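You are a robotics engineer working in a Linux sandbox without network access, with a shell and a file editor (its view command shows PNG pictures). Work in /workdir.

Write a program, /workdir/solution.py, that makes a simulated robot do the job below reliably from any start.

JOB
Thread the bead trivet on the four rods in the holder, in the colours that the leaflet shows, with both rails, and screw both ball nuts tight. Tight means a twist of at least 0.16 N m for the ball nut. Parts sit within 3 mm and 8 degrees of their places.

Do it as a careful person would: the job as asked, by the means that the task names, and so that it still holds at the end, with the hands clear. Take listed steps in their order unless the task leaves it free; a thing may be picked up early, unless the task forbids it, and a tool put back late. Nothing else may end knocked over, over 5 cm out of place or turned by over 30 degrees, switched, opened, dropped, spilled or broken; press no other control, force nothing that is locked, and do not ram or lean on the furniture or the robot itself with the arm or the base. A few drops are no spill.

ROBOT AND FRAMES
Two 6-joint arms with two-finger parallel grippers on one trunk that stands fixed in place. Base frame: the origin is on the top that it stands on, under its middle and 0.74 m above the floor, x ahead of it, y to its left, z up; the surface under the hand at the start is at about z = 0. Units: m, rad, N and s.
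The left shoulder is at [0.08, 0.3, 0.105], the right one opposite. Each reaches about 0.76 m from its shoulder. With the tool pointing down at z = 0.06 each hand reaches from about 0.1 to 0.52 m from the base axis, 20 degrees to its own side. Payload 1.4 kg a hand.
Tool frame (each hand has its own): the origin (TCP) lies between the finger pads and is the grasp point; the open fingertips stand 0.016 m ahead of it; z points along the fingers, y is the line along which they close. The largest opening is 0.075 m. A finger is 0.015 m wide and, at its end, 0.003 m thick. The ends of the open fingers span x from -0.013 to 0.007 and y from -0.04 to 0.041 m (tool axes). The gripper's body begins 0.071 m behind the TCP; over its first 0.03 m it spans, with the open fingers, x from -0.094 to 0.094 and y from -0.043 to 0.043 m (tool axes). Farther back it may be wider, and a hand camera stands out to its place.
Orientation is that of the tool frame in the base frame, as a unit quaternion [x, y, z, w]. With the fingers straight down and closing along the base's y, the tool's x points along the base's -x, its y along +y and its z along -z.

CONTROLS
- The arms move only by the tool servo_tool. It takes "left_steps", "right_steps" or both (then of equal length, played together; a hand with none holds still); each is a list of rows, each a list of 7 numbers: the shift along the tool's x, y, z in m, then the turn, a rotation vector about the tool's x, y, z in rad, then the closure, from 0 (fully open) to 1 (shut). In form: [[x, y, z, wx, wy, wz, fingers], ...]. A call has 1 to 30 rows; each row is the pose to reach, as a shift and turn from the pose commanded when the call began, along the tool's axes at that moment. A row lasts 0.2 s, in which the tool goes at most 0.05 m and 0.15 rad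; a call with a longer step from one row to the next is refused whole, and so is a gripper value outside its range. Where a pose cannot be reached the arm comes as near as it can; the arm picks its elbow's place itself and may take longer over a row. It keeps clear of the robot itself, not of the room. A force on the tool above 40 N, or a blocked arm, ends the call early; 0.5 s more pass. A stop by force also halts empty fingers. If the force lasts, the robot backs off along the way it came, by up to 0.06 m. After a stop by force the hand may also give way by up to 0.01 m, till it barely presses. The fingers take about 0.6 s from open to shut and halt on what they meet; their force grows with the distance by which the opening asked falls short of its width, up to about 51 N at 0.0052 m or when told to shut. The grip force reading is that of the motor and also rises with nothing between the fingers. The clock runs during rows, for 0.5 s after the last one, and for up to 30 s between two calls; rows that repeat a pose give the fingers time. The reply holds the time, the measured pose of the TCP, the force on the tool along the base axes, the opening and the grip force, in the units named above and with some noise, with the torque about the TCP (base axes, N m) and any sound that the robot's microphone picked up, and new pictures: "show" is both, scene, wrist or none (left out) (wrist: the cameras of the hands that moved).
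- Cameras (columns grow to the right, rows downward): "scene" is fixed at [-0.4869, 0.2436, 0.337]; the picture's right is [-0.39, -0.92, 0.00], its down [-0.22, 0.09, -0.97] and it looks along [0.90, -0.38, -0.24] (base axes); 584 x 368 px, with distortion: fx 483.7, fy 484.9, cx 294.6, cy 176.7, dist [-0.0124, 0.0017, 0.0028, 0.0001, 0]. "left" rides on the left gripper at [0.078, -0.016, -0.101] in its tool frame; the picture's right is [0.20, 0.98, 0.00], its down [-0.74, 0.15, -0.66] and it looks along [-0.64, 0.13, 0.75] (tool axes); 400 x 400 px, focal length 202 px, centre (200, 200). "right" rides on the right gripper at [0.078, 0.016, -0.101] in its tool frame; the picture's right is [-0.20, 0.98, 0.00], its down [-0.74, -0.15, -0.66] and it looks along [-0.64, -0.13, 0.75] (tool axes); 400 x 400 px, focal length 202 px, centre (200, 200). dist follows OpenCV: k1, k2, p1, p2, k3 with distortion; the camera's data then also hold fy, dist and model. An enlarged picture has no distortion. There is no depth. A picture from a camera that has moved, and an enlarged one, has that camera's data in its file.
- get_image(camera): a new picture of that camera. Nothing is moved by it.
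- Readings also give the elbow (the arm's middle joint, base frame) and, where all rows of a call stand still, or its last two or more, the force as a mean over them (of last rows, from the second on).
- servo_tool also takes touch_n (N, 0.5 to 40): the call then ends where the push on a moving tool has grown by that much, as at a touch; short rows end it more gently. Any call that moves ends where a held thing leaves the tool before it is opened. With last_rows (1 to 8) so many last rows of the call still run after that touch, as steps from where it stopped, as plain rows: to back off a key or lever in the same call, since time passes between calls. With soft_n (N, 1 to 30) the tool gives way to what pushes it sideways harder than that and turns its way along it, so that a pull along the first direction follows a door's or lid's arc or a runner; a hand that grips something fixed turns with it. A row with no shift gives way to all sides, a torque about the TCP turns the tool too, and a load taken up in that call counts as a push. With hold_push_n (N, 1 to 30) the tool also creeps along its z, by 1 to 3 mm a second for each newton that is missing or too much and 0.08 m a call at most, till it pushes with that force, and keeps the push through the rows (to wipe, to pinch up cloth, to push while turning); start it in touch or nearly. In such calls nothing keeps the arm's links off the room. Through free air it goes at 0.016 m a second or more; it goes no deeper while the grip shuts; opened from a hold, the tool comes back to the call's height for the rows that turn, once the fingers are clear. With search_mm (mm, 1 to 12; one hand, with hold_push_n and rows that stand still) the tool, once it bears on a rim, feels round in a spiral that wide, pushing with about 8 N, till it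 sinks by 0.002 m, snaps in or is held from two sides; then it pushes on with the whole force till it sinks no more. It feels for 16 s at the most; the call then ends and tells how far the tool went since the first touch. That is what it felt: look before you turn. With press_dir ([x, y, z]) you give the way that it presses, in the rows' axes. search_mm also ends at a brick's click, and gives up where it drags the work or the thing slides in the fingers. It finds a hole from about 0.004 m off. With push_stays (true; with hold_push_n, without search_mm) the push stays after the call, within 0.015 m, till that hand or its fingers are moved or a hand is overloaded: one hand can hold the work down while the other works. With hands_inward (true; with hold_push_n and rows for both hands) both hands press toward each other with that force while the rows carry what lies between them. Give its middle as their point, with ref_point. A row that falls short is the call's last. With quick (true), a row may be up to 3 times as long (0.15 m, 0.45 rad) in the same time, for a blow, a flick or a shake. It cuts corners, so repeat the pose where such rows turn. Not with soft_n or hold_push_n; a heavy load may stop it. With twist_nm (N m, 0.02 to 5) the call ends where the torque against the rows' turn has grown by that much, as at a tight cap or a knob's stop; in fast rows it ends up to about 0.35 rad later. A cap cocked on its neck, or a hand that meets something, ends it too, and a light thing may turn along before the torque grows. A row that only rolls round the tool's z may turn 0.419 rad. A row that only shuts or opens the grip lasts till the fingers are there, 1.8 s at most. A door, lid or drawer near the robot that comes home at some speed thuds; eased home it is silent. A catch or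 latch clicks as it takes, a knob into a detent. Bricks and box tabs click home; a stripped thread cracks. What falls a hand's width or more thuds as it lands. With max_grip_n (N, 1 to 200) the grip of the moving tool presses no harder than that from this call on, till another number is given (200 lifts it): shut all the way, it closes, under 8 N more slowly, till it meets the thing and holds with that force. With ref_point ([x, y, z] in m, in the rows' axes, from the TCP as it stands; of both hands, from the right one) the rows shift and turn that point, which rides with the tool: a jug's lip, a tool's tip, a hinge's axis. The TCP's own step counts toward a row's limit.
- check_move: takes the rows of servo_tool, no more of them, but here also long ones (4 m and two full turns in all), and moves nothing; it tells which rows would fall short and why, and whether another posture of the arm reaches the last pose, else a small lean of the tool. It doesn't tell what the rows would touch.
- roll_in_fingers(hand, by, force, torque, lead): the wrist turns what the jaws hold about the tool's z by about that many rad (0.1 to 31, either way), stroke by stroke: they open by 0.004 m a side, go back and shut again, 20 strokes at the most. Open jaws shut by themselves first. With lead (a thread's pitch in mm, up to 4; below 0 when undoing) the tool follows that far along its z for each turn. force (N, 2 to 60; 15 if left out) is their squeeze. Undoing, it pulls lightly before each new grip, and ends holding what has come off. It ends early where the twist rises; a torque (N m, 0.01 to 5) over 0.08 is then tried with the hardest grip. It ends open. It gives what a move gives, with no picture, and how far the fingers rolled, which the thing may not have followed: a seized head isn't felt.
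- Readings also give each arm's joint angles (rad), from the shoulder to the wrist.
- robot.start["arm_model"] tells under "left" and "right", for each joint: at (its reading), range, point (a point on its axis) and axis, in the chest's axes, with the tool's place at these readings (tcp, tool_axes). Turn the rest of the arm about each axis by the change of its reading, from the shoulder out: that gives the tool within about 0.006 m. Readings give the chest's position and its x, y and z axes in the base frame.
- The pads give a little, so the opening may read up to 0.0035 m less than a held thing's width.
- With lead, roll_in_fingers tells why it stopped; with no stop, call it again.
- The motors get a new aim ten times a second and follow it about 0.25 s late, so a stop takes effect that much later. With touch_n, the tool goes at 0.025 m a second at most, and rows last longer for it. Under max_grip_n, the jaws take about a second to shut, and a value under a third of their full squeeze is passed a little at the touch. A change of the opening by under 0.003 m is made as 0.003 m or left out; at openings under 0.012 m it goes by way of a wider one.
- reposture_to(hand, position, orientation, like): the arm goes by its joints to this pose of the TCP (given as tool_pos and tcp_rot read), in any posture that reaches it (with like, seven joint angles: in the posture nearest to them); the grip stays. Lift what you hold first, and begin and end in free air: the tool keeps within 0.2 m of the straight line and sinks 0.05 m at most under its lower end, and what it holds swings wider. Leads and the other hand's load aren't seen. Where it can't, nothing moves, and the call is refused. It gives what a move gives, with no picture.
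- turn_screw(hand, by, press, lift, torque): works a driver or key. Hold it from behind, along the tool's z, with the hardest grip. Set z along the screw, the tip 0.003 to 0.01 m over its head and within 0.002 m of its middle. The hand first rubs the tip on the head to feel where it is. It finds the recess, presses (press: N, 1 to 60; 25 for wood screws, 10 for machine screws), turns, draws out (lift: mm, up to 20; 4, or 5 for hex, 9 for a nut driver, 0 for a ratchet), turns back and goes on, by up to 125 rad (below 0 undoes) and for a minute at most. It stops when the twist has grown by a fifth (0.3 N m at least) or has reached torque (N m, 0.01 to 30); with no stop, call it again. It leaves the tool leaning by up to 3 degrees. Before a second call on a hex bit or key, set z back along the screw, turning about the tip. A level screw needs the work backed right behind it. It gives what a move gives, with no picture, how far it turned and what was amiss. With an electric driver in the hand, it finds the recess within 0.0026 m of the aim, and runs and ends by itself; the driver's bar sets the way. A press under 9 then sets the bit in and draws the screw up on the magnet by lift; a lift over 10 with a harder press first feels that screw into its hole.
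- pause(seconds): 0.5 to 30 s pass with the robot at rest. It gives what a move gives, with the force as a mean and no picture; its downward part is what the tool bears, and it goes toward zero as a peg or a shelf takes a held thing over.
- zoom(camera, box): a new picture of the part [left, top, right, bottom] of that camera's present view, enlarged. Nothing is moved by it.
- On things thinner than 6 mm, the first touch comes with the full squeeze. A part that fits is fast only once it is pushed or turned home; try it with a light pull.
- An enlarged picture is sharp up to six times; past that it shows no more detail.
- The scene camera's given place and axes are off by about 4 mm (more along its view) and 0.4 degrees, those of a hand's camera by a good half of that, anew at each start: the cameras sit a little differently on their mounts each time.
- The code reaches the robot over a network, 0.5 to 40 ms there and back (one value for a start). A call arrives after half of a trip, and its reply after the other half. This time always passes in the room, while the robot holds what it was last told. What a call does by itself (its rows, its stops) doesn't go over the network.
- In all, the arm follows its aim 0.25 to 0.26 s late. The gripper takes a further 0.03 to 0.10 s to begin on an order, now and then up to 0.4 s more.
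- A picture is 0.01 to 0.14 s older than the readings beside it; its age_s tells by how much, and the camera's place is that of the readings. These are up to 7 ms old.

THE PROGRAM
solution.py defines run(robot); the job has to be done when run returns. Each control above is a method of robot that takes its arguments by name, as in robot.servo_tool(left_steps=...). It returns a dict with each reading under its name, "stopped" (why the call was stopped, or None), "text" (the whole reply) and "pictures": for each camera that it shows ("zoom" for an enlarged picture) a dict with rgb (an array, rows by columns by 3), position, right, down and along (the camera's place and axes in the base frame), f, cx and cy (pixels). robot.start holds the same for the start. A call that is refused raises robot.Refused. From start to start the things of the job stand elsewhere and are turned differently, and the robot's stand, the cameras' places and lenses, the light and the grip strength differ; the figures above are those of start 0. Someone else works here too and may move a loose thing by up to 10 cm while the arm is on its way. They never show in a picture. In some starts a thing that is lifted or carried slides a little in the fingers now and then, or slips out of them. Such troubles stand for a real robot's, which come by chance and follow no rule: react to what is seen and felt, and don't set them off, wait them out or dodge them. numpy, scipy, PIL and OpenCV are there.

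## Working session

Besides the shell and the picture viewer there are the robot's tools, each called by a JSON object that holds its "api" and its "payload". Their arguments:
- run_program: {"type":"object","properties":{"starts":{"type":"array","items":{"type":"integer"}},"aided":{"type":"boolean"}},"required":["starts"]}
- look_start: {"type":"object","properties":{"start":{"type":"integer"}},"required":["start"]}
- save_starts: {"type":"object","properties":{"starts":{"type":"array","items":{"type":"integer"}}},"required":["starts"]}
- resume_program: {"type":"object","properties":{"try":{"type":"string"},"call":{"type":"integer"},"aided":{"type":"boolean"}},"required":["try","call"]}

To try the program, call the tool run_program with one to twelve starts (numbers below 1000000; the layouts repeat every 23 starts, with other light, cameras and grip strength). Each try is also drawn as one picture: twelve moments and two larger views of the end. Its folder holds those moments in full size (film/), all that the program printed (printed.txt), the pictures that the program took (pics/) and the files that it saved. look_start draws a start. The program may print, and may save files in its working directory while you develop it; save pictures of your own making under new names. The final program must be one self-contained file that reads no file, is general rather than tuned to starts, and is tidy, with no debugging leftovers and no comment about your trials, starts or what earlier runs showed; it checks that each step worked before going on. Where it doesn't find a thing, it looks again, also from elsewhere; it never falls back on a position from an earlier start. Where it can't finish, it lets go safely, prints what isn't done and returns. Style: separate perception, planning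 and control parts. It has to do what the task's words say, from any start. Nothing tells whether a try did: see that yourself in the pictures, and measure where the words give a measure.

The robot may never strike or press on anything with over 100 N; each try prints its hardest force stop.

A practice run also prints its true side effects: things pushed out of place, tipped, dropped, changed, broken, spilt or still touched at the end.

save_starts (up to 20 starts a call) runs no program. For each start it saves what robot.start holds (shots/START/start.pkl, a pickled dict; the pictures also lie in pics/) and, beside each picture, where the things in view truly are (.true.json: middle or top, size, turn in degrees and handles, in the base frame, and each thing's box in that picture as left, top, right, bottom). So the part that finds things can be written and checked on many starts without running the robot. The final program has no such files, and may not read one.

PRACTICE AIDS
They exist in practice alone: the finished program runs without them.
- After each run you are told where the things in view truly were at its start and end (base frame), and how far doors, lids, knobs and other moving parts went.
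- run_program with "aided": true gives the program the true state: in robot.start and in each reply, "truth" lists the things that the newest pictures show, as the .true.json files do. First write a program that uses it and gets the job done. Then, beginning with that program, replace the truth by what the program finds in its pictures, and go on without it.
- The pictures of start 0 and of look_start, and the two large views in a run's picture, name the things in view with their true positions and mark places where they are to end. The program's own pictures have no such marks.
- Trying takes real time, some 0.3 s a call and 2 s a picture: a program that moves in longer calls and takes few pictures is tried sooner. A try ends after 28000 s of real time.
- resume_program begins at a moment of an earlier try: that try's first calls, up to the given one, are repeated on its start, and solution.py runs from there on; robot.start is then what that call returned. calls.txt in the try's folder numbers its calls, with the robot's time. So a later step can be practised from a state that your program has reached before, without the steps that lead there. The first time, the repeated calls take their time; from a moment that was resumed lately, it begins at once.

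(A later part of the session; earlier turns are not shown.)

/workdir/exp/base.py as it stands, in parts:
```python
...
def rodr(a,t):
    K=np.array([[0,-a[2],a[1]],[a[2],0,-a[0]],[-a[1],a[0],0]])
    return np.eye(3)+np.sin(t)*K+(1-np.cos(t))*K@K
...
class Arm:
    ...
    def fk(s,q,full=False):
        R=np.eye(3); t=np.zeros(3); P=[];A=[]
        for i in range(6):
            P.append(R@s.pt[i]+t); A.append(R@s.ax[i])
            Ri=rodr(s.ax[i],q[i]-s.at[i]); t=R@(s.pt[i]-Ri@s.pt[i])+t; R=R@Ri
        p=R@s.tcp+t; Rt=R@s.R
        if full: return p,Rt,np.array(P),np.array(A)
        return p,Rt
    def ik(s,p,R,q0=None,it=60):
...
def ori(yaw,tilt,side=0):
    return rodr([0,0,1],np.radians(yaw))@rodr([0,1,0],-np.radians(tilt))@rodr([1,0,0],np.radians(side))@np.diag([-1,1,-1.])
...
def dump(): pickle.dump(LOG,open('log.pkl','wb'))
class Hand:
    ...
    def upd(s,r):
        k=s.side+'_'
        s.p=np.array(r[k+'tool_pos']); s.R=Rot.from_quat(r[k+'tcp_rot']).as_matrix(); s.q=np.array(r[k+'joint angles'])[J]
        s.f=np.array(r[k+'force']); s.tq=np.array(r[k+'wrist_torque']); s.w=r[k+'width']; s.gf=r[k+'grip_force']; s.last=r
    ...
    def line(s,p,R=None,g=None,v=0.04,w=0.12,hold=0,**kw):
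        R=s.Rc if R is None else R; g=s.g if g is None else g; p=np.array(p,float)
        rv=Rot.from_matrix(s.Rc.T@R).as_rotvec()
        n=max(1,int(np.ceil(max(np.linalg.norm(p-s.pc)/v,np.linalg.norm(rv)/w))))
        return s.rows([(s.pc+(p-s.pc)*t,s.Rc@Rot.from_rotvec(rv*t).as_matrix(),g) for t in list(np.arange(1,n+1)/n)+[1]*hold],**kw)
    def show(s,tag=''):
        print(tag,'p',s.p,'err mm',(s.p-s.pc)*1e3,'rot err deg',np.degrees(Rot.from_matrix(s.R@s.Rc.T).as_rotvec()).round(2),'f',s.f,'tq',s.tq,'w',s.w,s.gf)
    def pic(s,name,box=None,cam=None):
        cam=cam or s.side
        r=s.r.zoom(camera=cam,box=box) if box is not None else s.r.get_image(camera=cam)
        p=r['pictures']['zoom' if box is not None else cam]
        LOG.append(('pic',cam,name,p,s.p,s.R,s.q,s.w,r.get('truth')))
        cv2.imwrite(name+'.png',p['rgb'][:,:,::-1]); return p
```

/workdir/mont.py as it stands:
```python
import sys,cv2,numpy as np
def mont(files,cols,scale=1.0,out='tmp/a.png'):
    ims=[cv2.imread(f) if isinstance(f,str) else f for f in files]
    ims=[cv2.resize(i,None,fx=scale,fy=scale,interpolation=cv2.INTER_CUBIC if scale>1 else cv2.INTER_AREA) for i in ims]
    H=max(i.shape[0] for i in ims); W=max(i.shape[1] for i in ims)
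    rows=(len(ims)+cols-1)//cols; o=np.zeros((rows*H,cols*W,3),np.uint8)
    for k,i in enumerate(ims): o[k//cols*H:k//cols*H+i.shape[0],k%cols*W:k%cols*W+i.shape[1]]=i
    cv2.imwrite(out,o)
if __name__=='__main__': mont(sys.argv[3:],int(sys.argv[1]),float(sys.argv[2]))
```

{"api": "run_program", "payload": {"starts": [14], "aided": true}}

```text
start 14: the program ran to its end; ended at 38 s after 40 calls; force stops 0; side effects: none; picture: runs/006_start14/film.png
truly, at the start (base frame, m): trivet bead middle [0.32, -0.344, 0.015], turned -92.0 degrees; trivet bead middle [0.274, 0.231, 0.015], turned -92.0 degrees; trivet bead middle [0.325, 0.121, 0.015], turned -92.0 degrees; trivet bead middle [0.324, -0.236, 0.015], turned -92.0 degrees; trivet bead middle [0.328, 0.229, 0.015], turned -92.0 degrees; trivet bead middle [0.276, 0.285, 0.015], turned -92.0 degrees; trivet bead middle [0.271, 0.123, 0.015], turned -92.0 degrees; trivet bead middle [0.268, -0.288, 0.015], turned -92.0 degrees; trivet rail middle [0.434, 0.255, 0.007], turned -77.0 degrees; trivet bead middle [0.318, -0.398, 0.015], turned -92.0 degrees; trivet bead middle [0.273, 0.177, 0.015], turned -92.0 degrees; trivet bead middle [0.33, 0.283, 0.015], turned -92.0 degrees; trivet bead middle [0.322, -0.29, 0.015], turned -92.0 degrees; trivet bead middle [0.264, -0.396, 0.015], turned -92.0 degrees; trivet bead middle [0.27, -0.234, 0.015], turned -92.0 degrees; trivet bead middle [0.266, -0.342, 0.015], turned -92.0 degrees
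truly, at the end (base frame, m): trivet bead middle [0.32, -0.344, 0.015], turned -92.0 degrees; trivet bead middle [0.274, 0.231, 0.015], turned -92.0 degrees; trivet bead middle [0.325, 0.121, 0.015], turned -92.0 degrees; trivet bead middle [0.324, -0.236, 0.015], turned -92.0 degrees; trivet bead middle [0.328, 0.229, 0.015], turned -92.0 degrees; trivet bead middle [0.276, 0.285, 0.015], turned -92.0 degrees; trivet bead middle [0.271, 0.123, 0.015], turned -92.0 degrees; trivet bead middle [0.268, -0.288, 0.015], turned -92.0 degrees; trivet rail middle [0.434, 0.255, 0.007], turned -77.0 degrees; trivet bead middle [0.318, -0.398, 0.015], turned -92.0 degrees; trivet bead middle [0.273, 0.177, 0.015], turned -92.0 degrees; trivet bead middle [0.33, 0.283, 0.015], turned -92.0 degrees; trivet bead middle [0.322, -0.29, 0.015], turned -92.0 degrees; trivet bead middle [0.264, -0.396, 0.015], turned -92.0 degrees; trivet bead middle [0.27, -0.234, 0.015], turned -92.0 degrees; trivet bead middle [0.266, -0.342, 0.015], turned -92.0 degrees
```

```bash
cd /workdir; cat runs/006_start14/printed.txt; python3 mont.py 4 1.1 runs/006_start14/{h0z,h1z,h2z,h3z,railz,nutz,leaf0,h4z,g0z,g1z,g2z,g2}.png
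```

```text
(no output)
```

View /workdir/tmp/a.png

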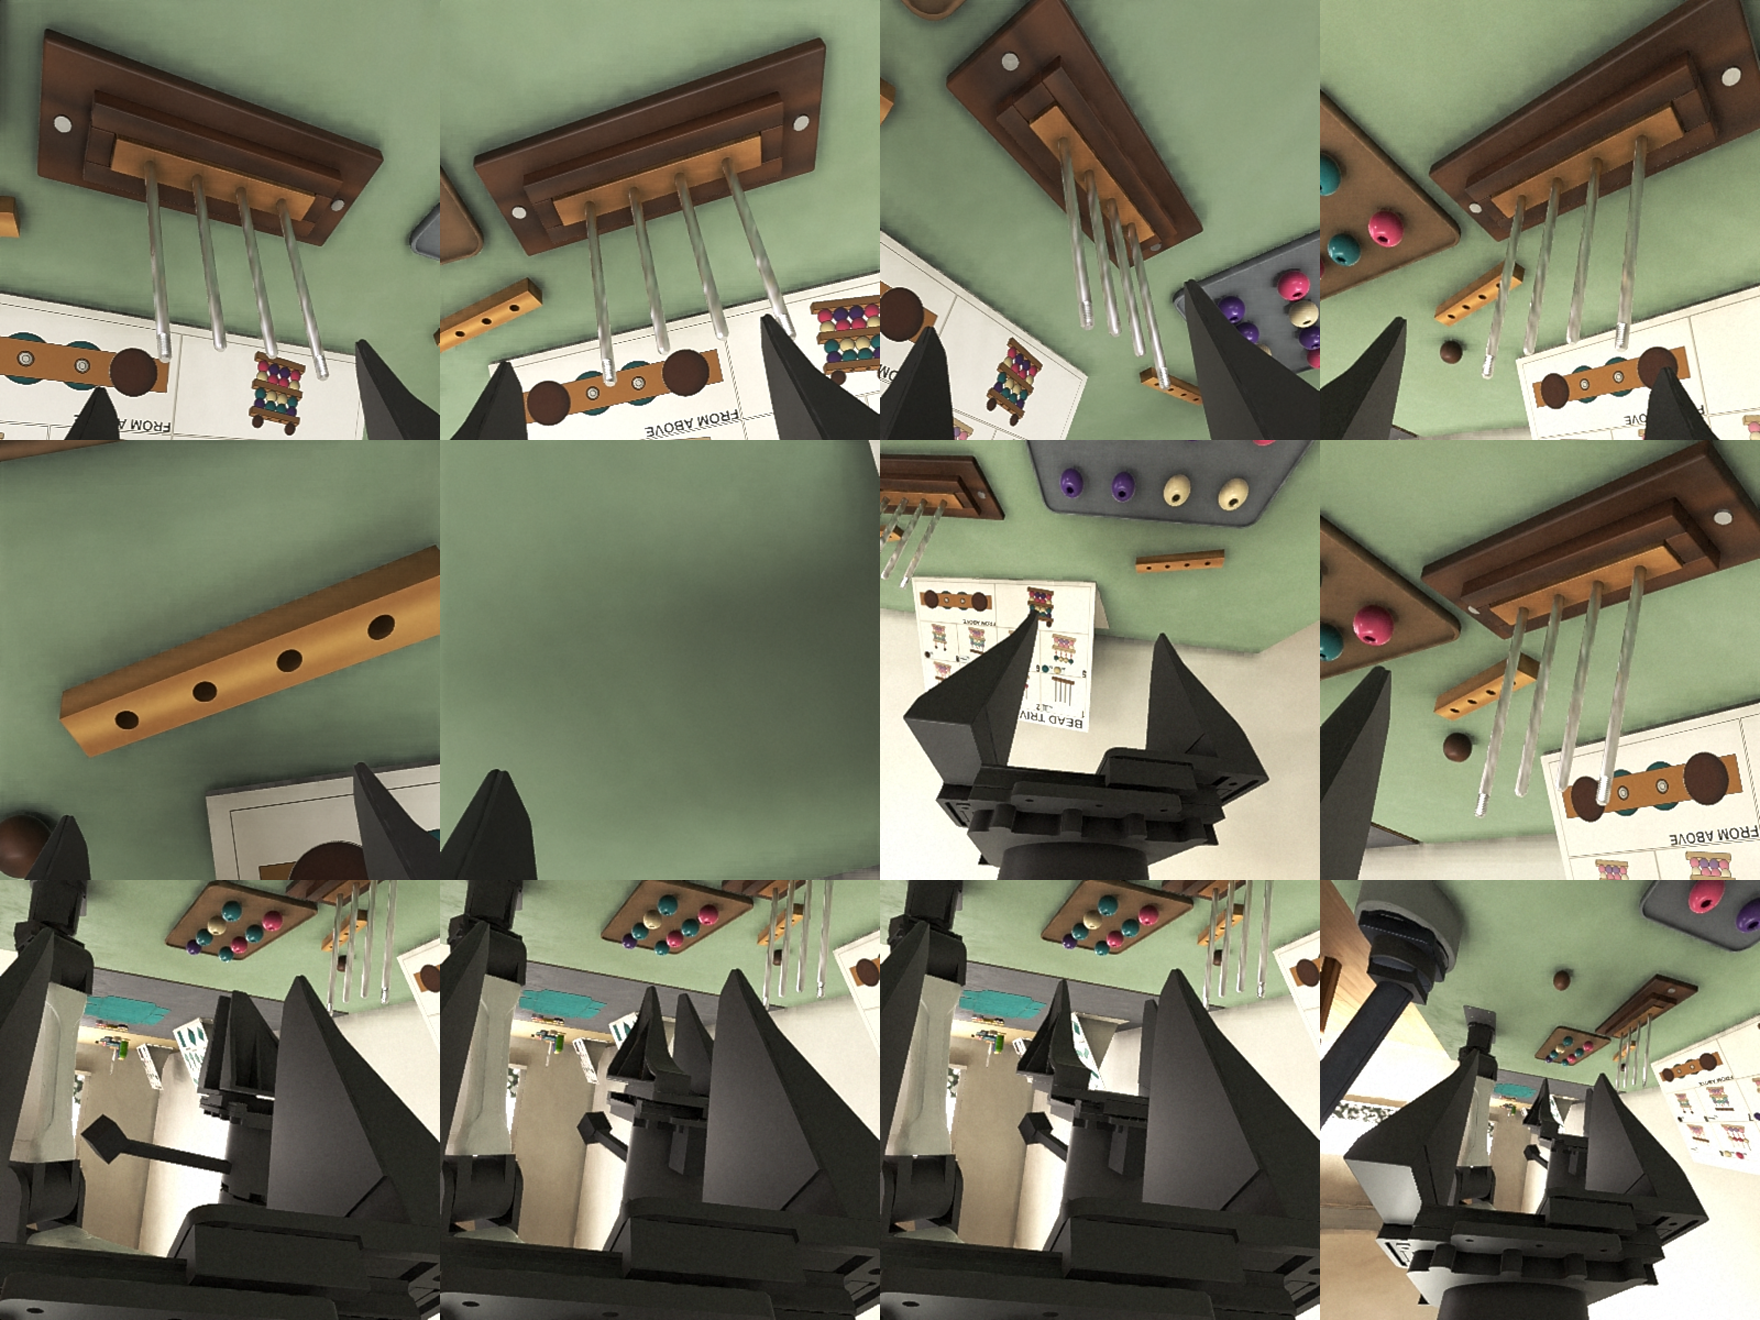

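```bash
cd /workdir; cat > tmp/cal14.py <<'E'
import sys; sys.path.insert(0,'exp')
from base import *
s=pickle.load(open('shots/14/start.pkl','rb'))
CAL={'right':([0.29,0.49,0.17,-1.31,-0.34,0.2],[0.2,-0.46,4.33],[2.6,3.4,-3.6],[-3.3,-5.1,2.8]),'left':([0.31,0.05,-0.04,-2.03,-0.81,0.99],[0.11,-0.48,-2.8],[-2.5,-1.2,-3.6],[-8,5.2,0])}
ARM={h:Arm(s['arm_model'][h]) for h in CAL}
def cam(e):
    _,side,name,p,tp,tR,q,w,tr=e
    dq,rot,t,b=CAL[side]; dq=np.radians(dq); rot=np.radians(rot); t=np.array(t)/1e3; b=np.array(b)/1e3
    pp,RR,P,A=ARM[side].fk(q,True)
    Rc=Rot.from_matrix(np.c_[p['right'],p['down'],p['along']]).as_matrix()
    Rt=Rot.from_rotvec(tR@rot).as_matrix()
    c=tp+Rt@(p['position']-tp)+tR@t
    c=c+(np.cross(A,c-P)*dq[:,None]).sum(0)+b
    return c,Rot.from_rotvec(dq@A).as_matrix()@Rt@Rc,p
def load(run): return {e[2]:cam(e) for e in pickle.load(open(run+'/log.pkl','rb')) if e[0]=='pic' and e[1]!='scene'}
def ray(v,uv):
    c,R,p=v; d=R@[(uv[0]-p['cx'])/p['f'],(uv[1]-p['cy'])/p['f'],1]; return c,d/np.linalg.norm(d)
def tri(rs):
    A=sum(np.eye(3)-np.outer(d,d) for c,d in rs); b=sum((np.eye(3)-np.outer(d,d))@c for c,d in rs); X=np.linalg.solve(A,b)
    return X,max(np.linalg.norm(np.cross(X-c,d)) for c,d in rs)
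E
cat > tmp/t.py <<'E'
exec(open('tmp/cal14.py').read())
V=load('runs/006_start14')
off={'h0z':(0,0),'h1z':(440,0),'h2z':(880,0),'h3z':(1320,0),'h4z':(1320,440)}
pts=dict(sA=dict(h0z=(63,124),h1z=(519,213),h2z=(1010,62),h3z=(1476,208)),sB=dict(h0z=(337,205),h1z=(801,123),h2z=(1156,246),h3z=(1731,76)),
t0=dict(h0z=(164,358),h1z=(609,382),h2z=(1087,324),h3z=(1488,376)),t1=dict(h0z=(220,347),h1z=(662,348),h2z=(1117,330),h3z=(1528,352)),t2=dict(h0z=(270,355),h1z=(722,333),h2z=(1139,351),h3z=(1573,341)),t3=dict(h0z=(323,376),h2z=(1165,389),h3z=(1621,345)),
pNL=dict(h0z=(46,38),h1z=(475,164),h3z=(1430,171)),pNR=dict(h0z=(383,160),h1z=(825,46),h2z=(1203,232)),pFL=dict(h0z=(37,174),h1z=(527,255),h2z=(947,82),h3z=(1497,241)),pFR=dict(h0z=(320,246),h1z=(815,166)),
rNL=dict(h0z=(114,145),h1z=(553,205)),rFL=dict(h0z=(109,171),h1z=(564,226)),rNR=dict(h0z=(316,202),h1z=(761,142)),rFR=dict(h0z=(303,222),h1z=(761,167)),fNL=dict(h0z=(92,122),h1z=(526,197)),fNR=dict(h0z=(341,194),h1z=(783,120)))
for k,o in pts.items():
    X,e=tri([ray(V[n],((uv[0]-off[n][0]+.5)/1.1,(uv[1]-off[n][1]+.5)/1.1)) for n,uv in o.items()]); print(k,X*1e3,round(e*1e3,1))
E
python3 tmp/t.py
```

```text
sA [ 342.5382 -163.6483   14.863 ] 2.3
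sB [342.0601   3.4519  13.046 ] 1.3
t0 [ 344.8718 -119.3842  146.6365] 3.6
t1 [343.4771 -92.8754 137.2665] 3.9
t2 [344.8712 -65.9972 136.202 ] 3.4
t3 [344.2742 -39.0392 146.806 ] 2.2
pNL [ 306.717  -171.7125   14.138 ] 1.0
pNR [308.6179  14.6094  10.2129] 1.6
pFL [ 375.563  -174.3635   12.419 ] 2.5
pFR [377.1929  16.2557   6.5984] 0.8
rNL [ 335.9581 -138.2353   25.9066] 0.4
rFL [ 351.7379 -137.9536   24.9799] 0.1
rNR [331.8896 -22.2401  30.9718] 0.4
rFR [346.3808 -22.4213  31.1378] 0.3
fNL [ 326.9515 -150.1705   26.2308] 1.1
fNR [322.1255 -11.9181  32.8171] 0.8
```

```bash
cd /workdir; cat > tmp/geo.py <<'E'
exec(open('tmp/cal14.py').read())
from scipy.optimize import least_squares
from scipy import ndimage as ndi
from mont import mont
V=load('runs/006_start14'); V5=load('runs/005_start14')
views=[V[n] for n in ['h0z','h1z','h2z','h3z','h4z']]+[V5[n] for n in ['z0','r13','r14']]
names='pitch rr zo zi cham rt PL PW PH FL FW FH RH SX SR'.split()
g0=np.array([27,3,146,137,1.5,1.7,95,35,12,71,19,24,26,83,4])/1e3
def model(g,c):
    pitch,rr,zo,zi,cham,rt,PL,PW,PH,FL,FW,FH,RH,SX,SR=g; X=[];T=[];K=[]
    def seg(a,b,n,k):
        a=np.array(a);b=np.array(b)
        for t in (np.arange(n)+.5)/n: X.append(a+(b-a)*t);T.append(b-a);K.append(k)
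    for i in range(4):
        x=(i-1.5)*pitch; zt=zo if i in(0,3) else zi
        d=np.array([x,0,0])-c; d[2]=0; d/=np.linalg.norm(d); n=np.array([-d[1],d[0],0])
        for s in(-1,1): seg([x,0,0.045]+s*rr*n,[x,0,zt-0.004]+s*rr*n,14,0)
        for a in(-.6,-.3,0,.3,.6): X.append([x,0,zt]+rt*(np.cos(a)*d+np.sin(a)*n));T.append(-np.sin(a)*d+np.cos(a)*n);K.append(1)
    for s in(-1,1):
        seg([-PL+.005,s*PW,PH*(s*c[1]<PW)],[PL-.005,s*PW,PH*(s*c[1]<PW)],20,2)
        seg([s*PL,-PW+.005,PH*(s*c[0]<PL)],[s*PL,PW-.005,PH*(s*c[0]<PL)],10,2)
        seg([-.055,s*.009,RH],[.055,s*.009,RH],14,3); seg([s*.059,-.007,RH],[s*.059,.007,RH],4,3)
        for a in np.arange(10)*np.pi/5: X.append(np.array([s*SX+SR*np.cos(a),SR*np.sin(a),PH+0.001]));T.append(np.array([-np.sin(a),np.cos(a),0]));K.append(4)
    return np.array(X),np.array(T),np.array(K)
R0=rodr([0,0,1],np.pi/2); P0=np.array([.343,-.080,0])
def pose(v,x):
    c=R0.T@(v[0]-P0); R=R0.T@v[1]; dR=Rot.from_rotvec(x[:3]).as_matrix()
    return dR@(c-[0,0,.07])+[0,0,.07]+x[3:],dR@R
def proj(p,c,R,X):
    d=(X-c)@R; return d[:,:2]/d[:,2:]*p['f']+[p['cx'],p['cy']]
labs=[cv2.cvtColor(v[2]['rgb'].astype(np.float32)/255,cv2.COLOR_RGB2Lab)*np.float32([.7,1,1]) for v in views]
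g=g0.copy(); xs=np.zeros((len(views),6))
for w in [9,7,5,4,3,2,2]:
    M=[]
    for v,lab,x in zip(views,labs,xs):
        c,R=pose(v,x); X,T,K=model(g,c); uv=proj(v[2],c,R,X); t=proj(v[2],c,R,X+1e-4*T/np.linalg.norm(T,axis=1)[:,None])-uv; t/=np.linalg.norm(t,axis=1)[:,None]; n=t[:,::-1]*[1,-1]
        s=np.arange(-w-1,w+1.01,.25); P=(uv[:,None]+s[None,:,None]*n[:,None]-.5).astype(np.float32)
        pr=sum(cv2.remap(lab,P[...,0]+np.float32(k*t[:,:1]),P[...,1]+np.float32(k*t[:,1:]),cv2.INTER_CUBIC) for k in(-1,0,1))/3
        gr=np.linalg.norm(ndi.gaussian_filter1d(pr,2.5,axis=1,order=1,mode='nearest'),axis=2)*4
        j=(gr*np.exp(-.5*(s/w)**2*.5)).argmax(1); st=gr[np.arange(len(j)),j]
        ok=(st>2)&(uv.min(1)>5)&(uv.max(1)<395)&(abs(s[j])<w)
        M.append((uv+s[j][:,None]*n,n,ok,K))
    def f(z):
        gg=g0+z[:len(g0)]*.004; out=[z]
        for v,m,x in zip(views,M,z[len(g0):].reshape(-1,6)):
            c,R=pose(v,x*[.008,.008,.008,.002,.002,.002]); X,T,K=model(gg,c)
            r=((proj(v[2],c,R,X)-m[0])*m[1]).sum(1)[m[2]]/(0.2*w); out.append(np.sign(r)*np.sqrt(np.log1p(r*r)))
        return np.concatenate(out)
    o=least_squares(f,np.r_[(g-g0)/.004,(xs/[.008,.008,.008,.002,.002,.002]).ravel()],max_nfev=6)
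    g=g0+o.x[:len(g0)]*.004; xs=o.x[len(g0):].reshape(-1,6)*[.008,.008,.008,.002,.002,.002]
    print(w,dict(zip(names,(g*1e3).round(2).tolist())))
print(np.c_[np.degrees(xs[:,:3]),xs[:,3:]*1e3].round(2))
ims=[]
for v,x in zip(views[:4],xs):
    c,R=pose(v,x); X,T,K=model(g,c); im=cv2.resize(v[2]['rgb'][:,:,::-1],None,fx=2,fy=2,interpolation=cv2.INTER_CUBIC)
    for u in proj(v[2],c,R,X): cv2.circle(im,tuple((u*2-.5).round().astype(int)),1,(0,0,255),-1)
    ims.append(im)
mont(ims[:2],2)
E
PYTHONPATH=. python3 tmp/geo.py
cat > exp/e4.py <<'E'
def run(robot):
    h=Hand(robot,'right'); l=Hand(robot,'left')
    sc=robot.start['pictures']['scene']
    def zz(name,X,size):
        p=sc; d=np.array(X)-p['position']; u=d@p['right']/(d@p['along'])*p['f']+p['cx']; v=d@p['down']/(d@p['along'])*p['f']+p['cy']
        h.pic(name,[int(u-size*.8),int(v-size/2),int(u+size*.8),int(v+size/2)],cam='scene')
    h.line([0.3,-0.35,0.15],ori(0,0)); 
    P=np.array([0.3,-0.45,0.12])
    d=P-sc['position']; az=np.degrees(np.arctan2(d[1],d[0])); el=np.degrees(np.arctan2(-d[2],np.hypot(d[0],d[1]))); print(az,el)
    h.line(P,ori(az-90,0,-el),g=0.66,hold=3); h.show(); zz('g0',P+[0,0,.06],150); zz('g0z',P+[0,0,.025],80)
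    h.line(P,ori(az-135,0,0)); 
    h.line(P,ori(az-180,-el,0),g=0.66,hold=3); h.show(); zz('g1',P+[0,0,.06],150); zz('g1z',P+[0,0,.025],80)
    h.line(P,g=0,hold=3); zz('g2',P+[0,0,.06],150)
    dump()
E
cat exp/base.py exp/e4.py > solution.py
```

```text
Traceback (most recent call last):
  File "/workdir/tmp/geo.py", line 1, in <module>
    exec(open('tmp/cal14.py').read())
    ~~~~^^^^^^^^^^^^^^^^^^^^^^^^^^^^^
  File "<string>", line 2, in <module>
  File "/workdir/exp/base.py", line 1, in <module>
    import numpy as np, cv2, pickle
ModuleNotFoundError: No module named 'cv2'
```

View /workdir/tmp/a.png

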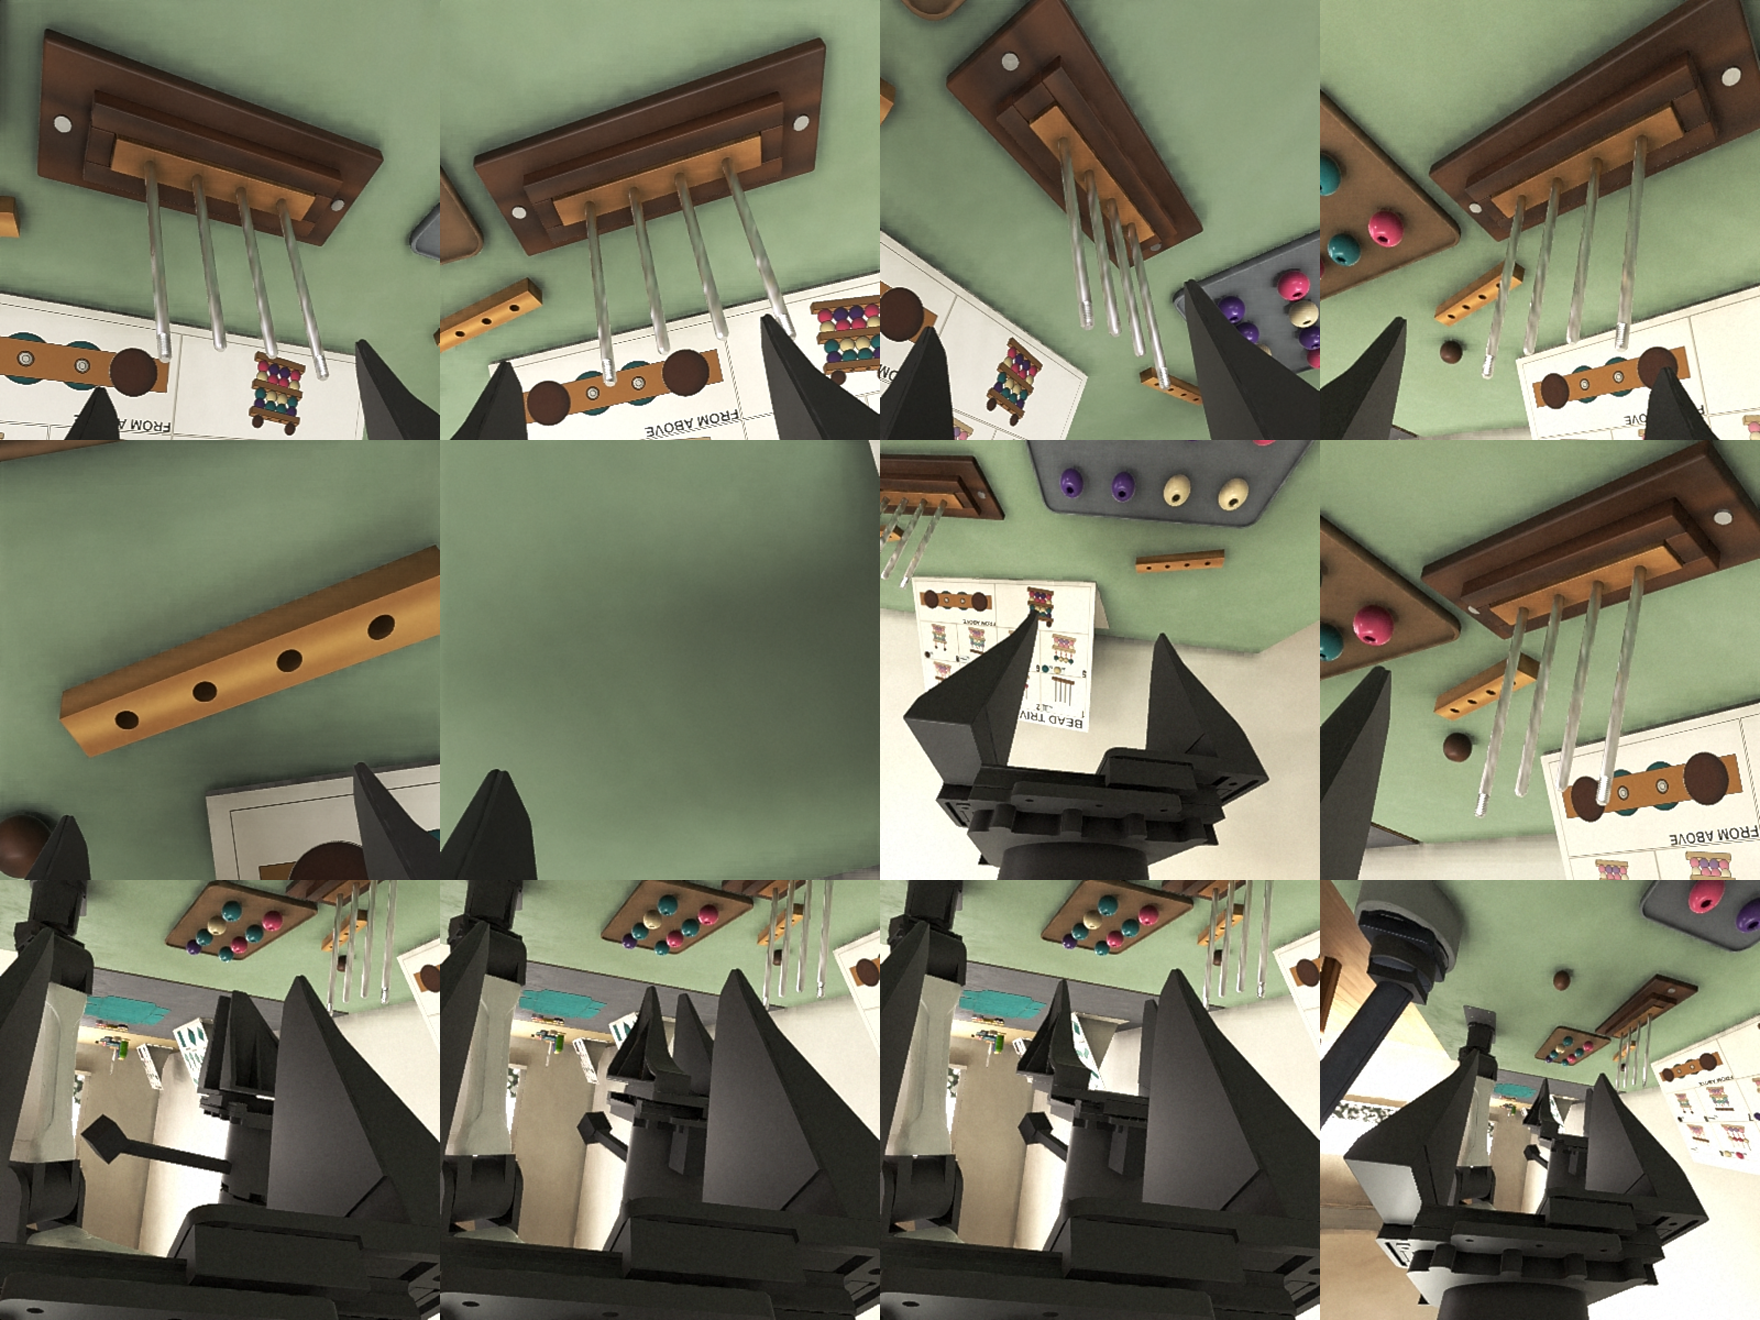

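{"api": "run_program", "payload": {"starts": [16], "aided": true}}

```text
start 16: the program ran to its end; ended at 9 s after 10 calls; force stops 0; side effects: none; picture: runs/007_start16/film.png
truly, at the start (base frame, m): trivet bead middle [0.509, -0.354, 0.015], turned -28.0 degrees; trivet bead middle [0.138, -0.107, 0.015], turned -51.0 degrees; trivet bead middle [0.248, -0.156, 0.015], turned -51.0 degrees; trivet bead middle [0.414, -0.303, 0.015], turned -28.0 degrees; trivet bead middle [0.18, -0.072, 0.015], turned -51.0 degrees; trivet bead middle [0.104, -0.065, 0.015], turned -51.0 degrees; trivet bead middle [0.206, -0.19, 0.015], turned -51.0 degrees; trivet bead middle [0.436, -0.376, 0.015], turned -28.0 degrees; trivet rail middle [0.258, 0.141, 0.007], turned 81.0 degrees; trivet bead middle [0.557, -0.379, 0.015], turned -28.0 degrees; trivet bead middle [0.172, -0.148, 0.015], turned -51.0 degrees; trivet bead middle [0.145, -0.031, 0.015], turned -51.0 degrees; trivet bead middle [0.462, -0.328, 0.015], turned -28.0 degrees; trivet bead middle [0.532, -0.427, 0.015], turned -28.0 degrees; trivet bead middle [0.389, -0.351, 0.015], turned -28.0 degrees; trivet bead middle [0.484, -0.401, 0.015], turned -28.0 degrees
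truly, at the end (base frame, m): trivet bead middle [0.509, -0.354, 0.015], turned -28.0 degrees; trivet bead middle [0.248, -0.156, 0.015], turned -51.0 degrees; trivet bead middle [0.414, -0.303, 0.015], turned -28.0 degrees; trivet bead middle [0.206, -0.19, 0.015], turned -51.0 degrees; trivet bead middle [0.436, -0.376, 0.015], turned -28.0 degrees; trivet rail middle [0.258, 0.141, 0.007], turned 81.0 degrees; trivet bead middle [0.557, -0.379, 0.015], turned -28.0 degrees; trivet bead middle [0.145, -0.031, 0.015], turned -51.0 degrees; trivet bead middle [0.462, -0.328, 0.015], turned -28.0 degrees; trivet bead middle [0.532, -0.427, 0.015], turned -28.0 degrees; trivet bead middle [0.389, -0.351, 0.015], turned -28.0 degrees; trivet bead middle [0.484, -0.401, 0.015], turned -28.0 degrees; trivet rail middle [0.663, -0.267, 0.007], turned -154.0 degrees; ball nut middle [0.372, -0.198, 0.012], turned 89.0 degrees; ball nut middle [0.545, -0.15, 0.012], turned -91.0 degrees; bead tray middle [0.473, -0.365, 0.005], turned -28.0 degrees
124.30581092187357 22.09698875526835
 p [ 0.3017 -0.4453  0.1189] err mm [ 1.7  4.7 -1.1] rot err deg [1.02 0.27 0.09] f [1.8 0.  1.3] tq [0.02 0.04 0.  ] w 0.0255 0.0
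 p [ 0.2987 -0.4497  0.1174] err mm [-1.3  0.3 -2.6] rot err deg [-6.08 -8.14 19.37] f [-2.   2.5 -0.2] tq [-0.05 -0.03  0.02] w 0.0255 0.0
```

```bash
cd /workdir; export PYTHONPATH=$PYTHONPATH:/workdir; python3 tmp/geo.py | tail -10; cp tmp/a.png tmp/b.png; python3 mont.py 2 1.4 runs/007_start16/{g0,g0z,g1,g1z}.png; for i in runs/007_start16/pics/*zoom.json; do python3 -c "
import json,numpy as np;d=json.load(open('$i'));print(d['f'],d['cx'],d['cy'],np.dot(np.array([.3,-.447,.15])-d['position'],d['along'])/d['f']*1e3/1.4)"; done
```

```text
2 {'pitch': 26.68, 'rr': 2.97, 'zo': 147.41, 'zi': 140.14, 'cham': 1.5, 'rt': -3.72, 'PL': 94.25, 'PW': 33.94, 'PH': 10.27, 'FL': 71.0, 'FW': 19.0, 'FH': 24.0, 'RH': 23.72, 'SX': 84.11, 'SR': 4.05}
2 {'pitch': 26.68, 'rr': 2.97, 'zo': 147.16, 'zi': 139.85, 'cham': 1.5, 'rt': -3.48, 'PL': 94.24, 'PW': 33.93, 'PH': 10.26, 'FL': 71.0, 'FW': 19.0, 'FH': 24.0, 'RH': 23.7, 'SX': 84.11, 'SR': 4.05}
[[-0.59 -0.36 -0.21 -1.65 -0.05 -0.06]
 [-0.06 -0.49 -0.12 -1.07  0.67  0.87]
 [-0.2   0.27 -0.17 -0.18  1.7   0.18]
 [-0.55 -0.89  0.03  0.71  0.62 -3.47]
 [-0.6  -0.58 -0.03 -0.56  2.42 -2.2 ]
 [-0.33 -0.38 -0.23 -1.09  0.45  0.07]
 [-0.36 -0.1  -0.05  0.31  1.21  0.54]
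 [-0.5  -0.48  0.04 -1.17  0.85  0.69]]
1205.5 587.7 210.4 0.3981311311252
2264.2 836.9 117.3 0.2119720336416521
1205.5 587.7 210.4 0.3981311311252
2264.2 836.9 117.3 0.2119720336416521
1205.5 587.7 210.4 0.3981311311252
```

View /workdir/tmp/a.png

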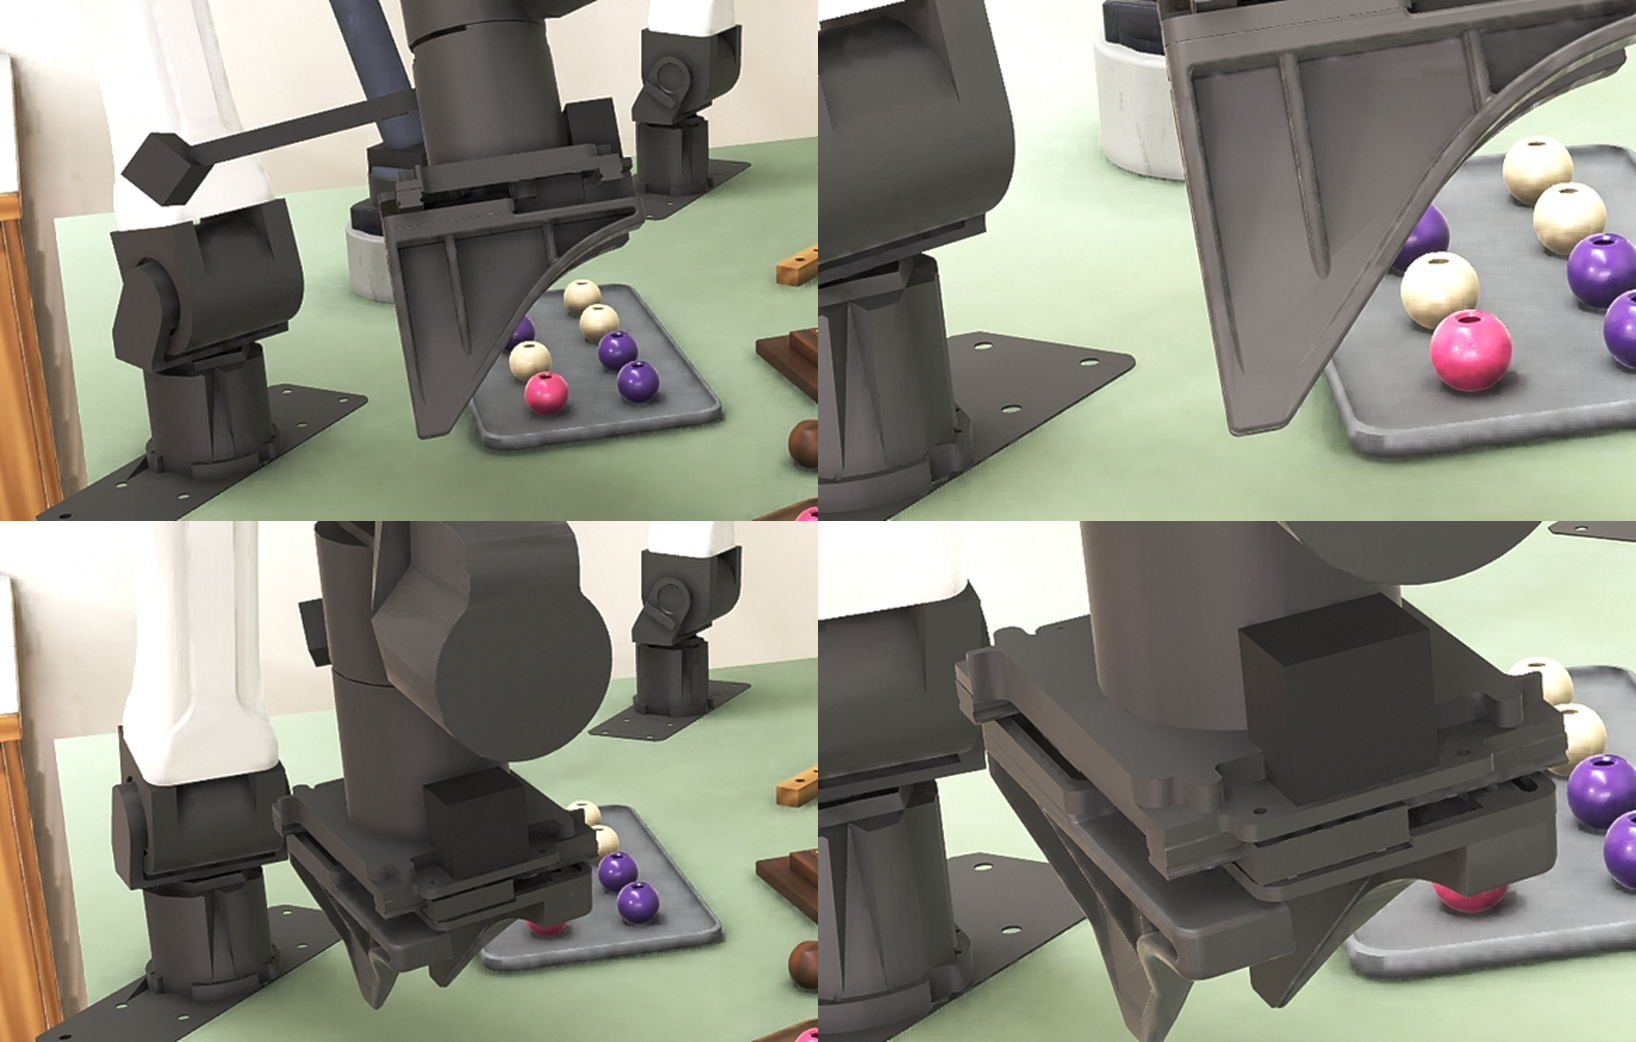

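```bash
cd /workdir; export PYTHONPATH=$PYTHONPATH:/workdir; python3 - <<'E'
s=open('tmp/geo.py').read()
s=s.replace("[V5[n] for n in ['z0','r13','r14']]","[V5[n] for n in ['z0','z1','z2','z3']]\nSH=[0,1,2,3,4,5,5,5,5]")
s=s.replace("g0=np.array([27,3,146,137,1.5,1.7,95,35,12,71,19,24,26,83,4])/1e3","g0=np.array([27,3,148,139,1.5,1.7,95,34,10,71,19,24,24,85,4])/1e3; SG=np.full(15,.004); SG[0]=1e-6; SG[5]=1e-6")
s=s.replace("z[:len(g0)]*.004","z[:len(g0)]*SG").replace("(g-g0)/.004","(g-g0)/SG").replace("o.x[:len(g0)]*.004","o.x[:len(g0)]*SG")
s=s.replace("xs=np.zeros((len(views),6))","xs=np.zeros((len(views),6)); xs[:,:2]=-0.008")
s=s.replace("zip(views,M,z[len(g0):].reshape(-1,6))","zip(views,M,z[len(g0):].reshape(-1,6)[SH])").replace("xs=o.x[len(g0):].reshape(-1,6)*","xs=o.x[len(g0):].reshape(-1,6)[SH]*")
s=s.replace("for w in [9,7,5,4,3,2,2]:","for w in [14,9,7,5,4,3,3,2,2]:")
s=s.replace("zip(views[:4],xs)","zip([views[i] for i in (0,6,7)],xs[[0,6,7]])").replace("mont(ims[:2],2)","mont(ims,3,0.75)")
open('tmp/geo2.py','w').write(s)
E
python3 tmp/geo2.py | tail -11
```

```text
2 {'pitch': 27.0, 'rr': 3.01, 'zo': 147.65, 'zi': 138.34, 'cham': 1.5, 'rt': 1.7, 'PL': 94.95, 'PW': 34.28, 'PH': 10.31, 'FL': 71.0, 'FW': 19.0, 'FH': 24.0, 'RH': 23.75, 'SX': 84.85, 'SR': 4.09}
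2 {'pitch': 27.0, 'rr': 3.01, 'zo': 147.64, 'zi': 138.33, 'cham': 1.5, 'rt': 1.7, 'PL': 94.94, 'PW': 34.28, 'PH': 10.31, 'FL': 71.0, 'FW': 19.0, 'FH': 24.0, 'RH': 23.74, 'SX': 84.83, 'SR': 4.08}
[[-0.58 -0.36 -0.17 -2.55  1.46  2.3 ]
 [-0.62 -0.48 -0.14 -1.04  2.45  2.58]
 [-0.41 -0.04 -0.03 -1.37  2.15  1.17]
 [-0.29 -1.01  0.05  1.94  2.13 -0.75]
 [-0.93 -0.32 -0.29  0.63  3.52 -1.44]
 [-0.53 -0.41 -0.09 -1.84  1.93  2.14]
 [-0.53 -0.41 -0.09 -1.84  1.93  2.14]
 [-0.53 -0.41 -0.09 -1.84  1.93  2.14]
 [-0.53 -0.41 -0.09 -1.84  1.93  2.14]]
```

View /workdir/tmp/a.png

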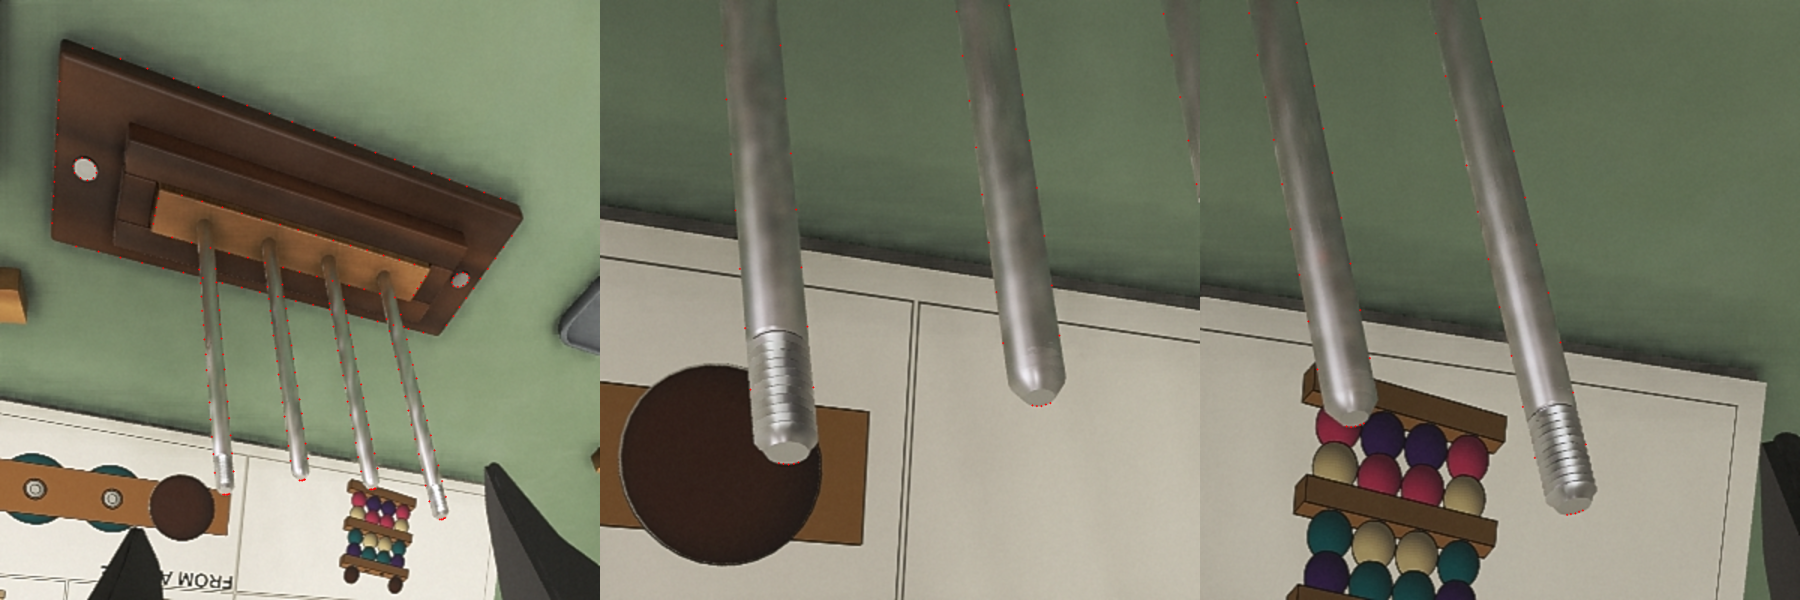

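```bash
cd /workdir; cat > exp/e5.py <<'E'
def run(robot):
    h=Hand(robot,'right')
    def qq():
        pp,RR,P,A=h.arm.fk(h.q,True)
        Jm=np.vstack([np.cross(A,pp-P).T/1e-4,A.T/1.2e-3,np.eye(6)/6e-4])
        e=np.r_[(h.p-pp)/1e-4,Rot.from_matrix(h.R@RR.T).as_rotvec()/1.2e-3,np.zeros(6)]
        return h.q+np.linalg.lstsq(Jm,e,rcond=None)[0]
    for P,R in [([0.3,-0.28,0.2],ori(10,25)),([0.55,-0.38,0.1],ori(-10,30))]:
        r=robot.reposture_to(hand='right',position=list(P),orientation=list(Rot.from_matrix(R).as_quat())); h.upd(r); h.pc=np.array(P); h.Rc=R
        q0=h.arm.ik(h.pc,h.Rc,h.q)[0]
        print('rep',r['t'],((q0-qq())*1e3).round(1), r['text'][-200:] if P[0]<0.4 else '')
        sg=np.array([1,1,-1,1,1,1])
        for d in [60,60,60,60,-60,-60,-60,-60,0,0,-25,-20,-15,-10,-5,0,5,10,15,20,20,20,20,20]:
            q=q0+sg*d*1e-3; p,R=h.arm.fk(q)
            h.line(p,R)
            print(d,h.last['t'],(sg*(q-qq())*1e3).round(1),(sg*(qq()-q0)*1e3).round(1))
        r=robot.pause(seconds=5); h.upd(r); print('pause',(sg*(q-qq())*1e3).round(1))
    print(robot.check_move(right_steps=[[0,0,0.3,0,0,0,0]])['text'])
E
cat exp/base.py exp/e5.py > solution.py
```

```text
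(no output)
```

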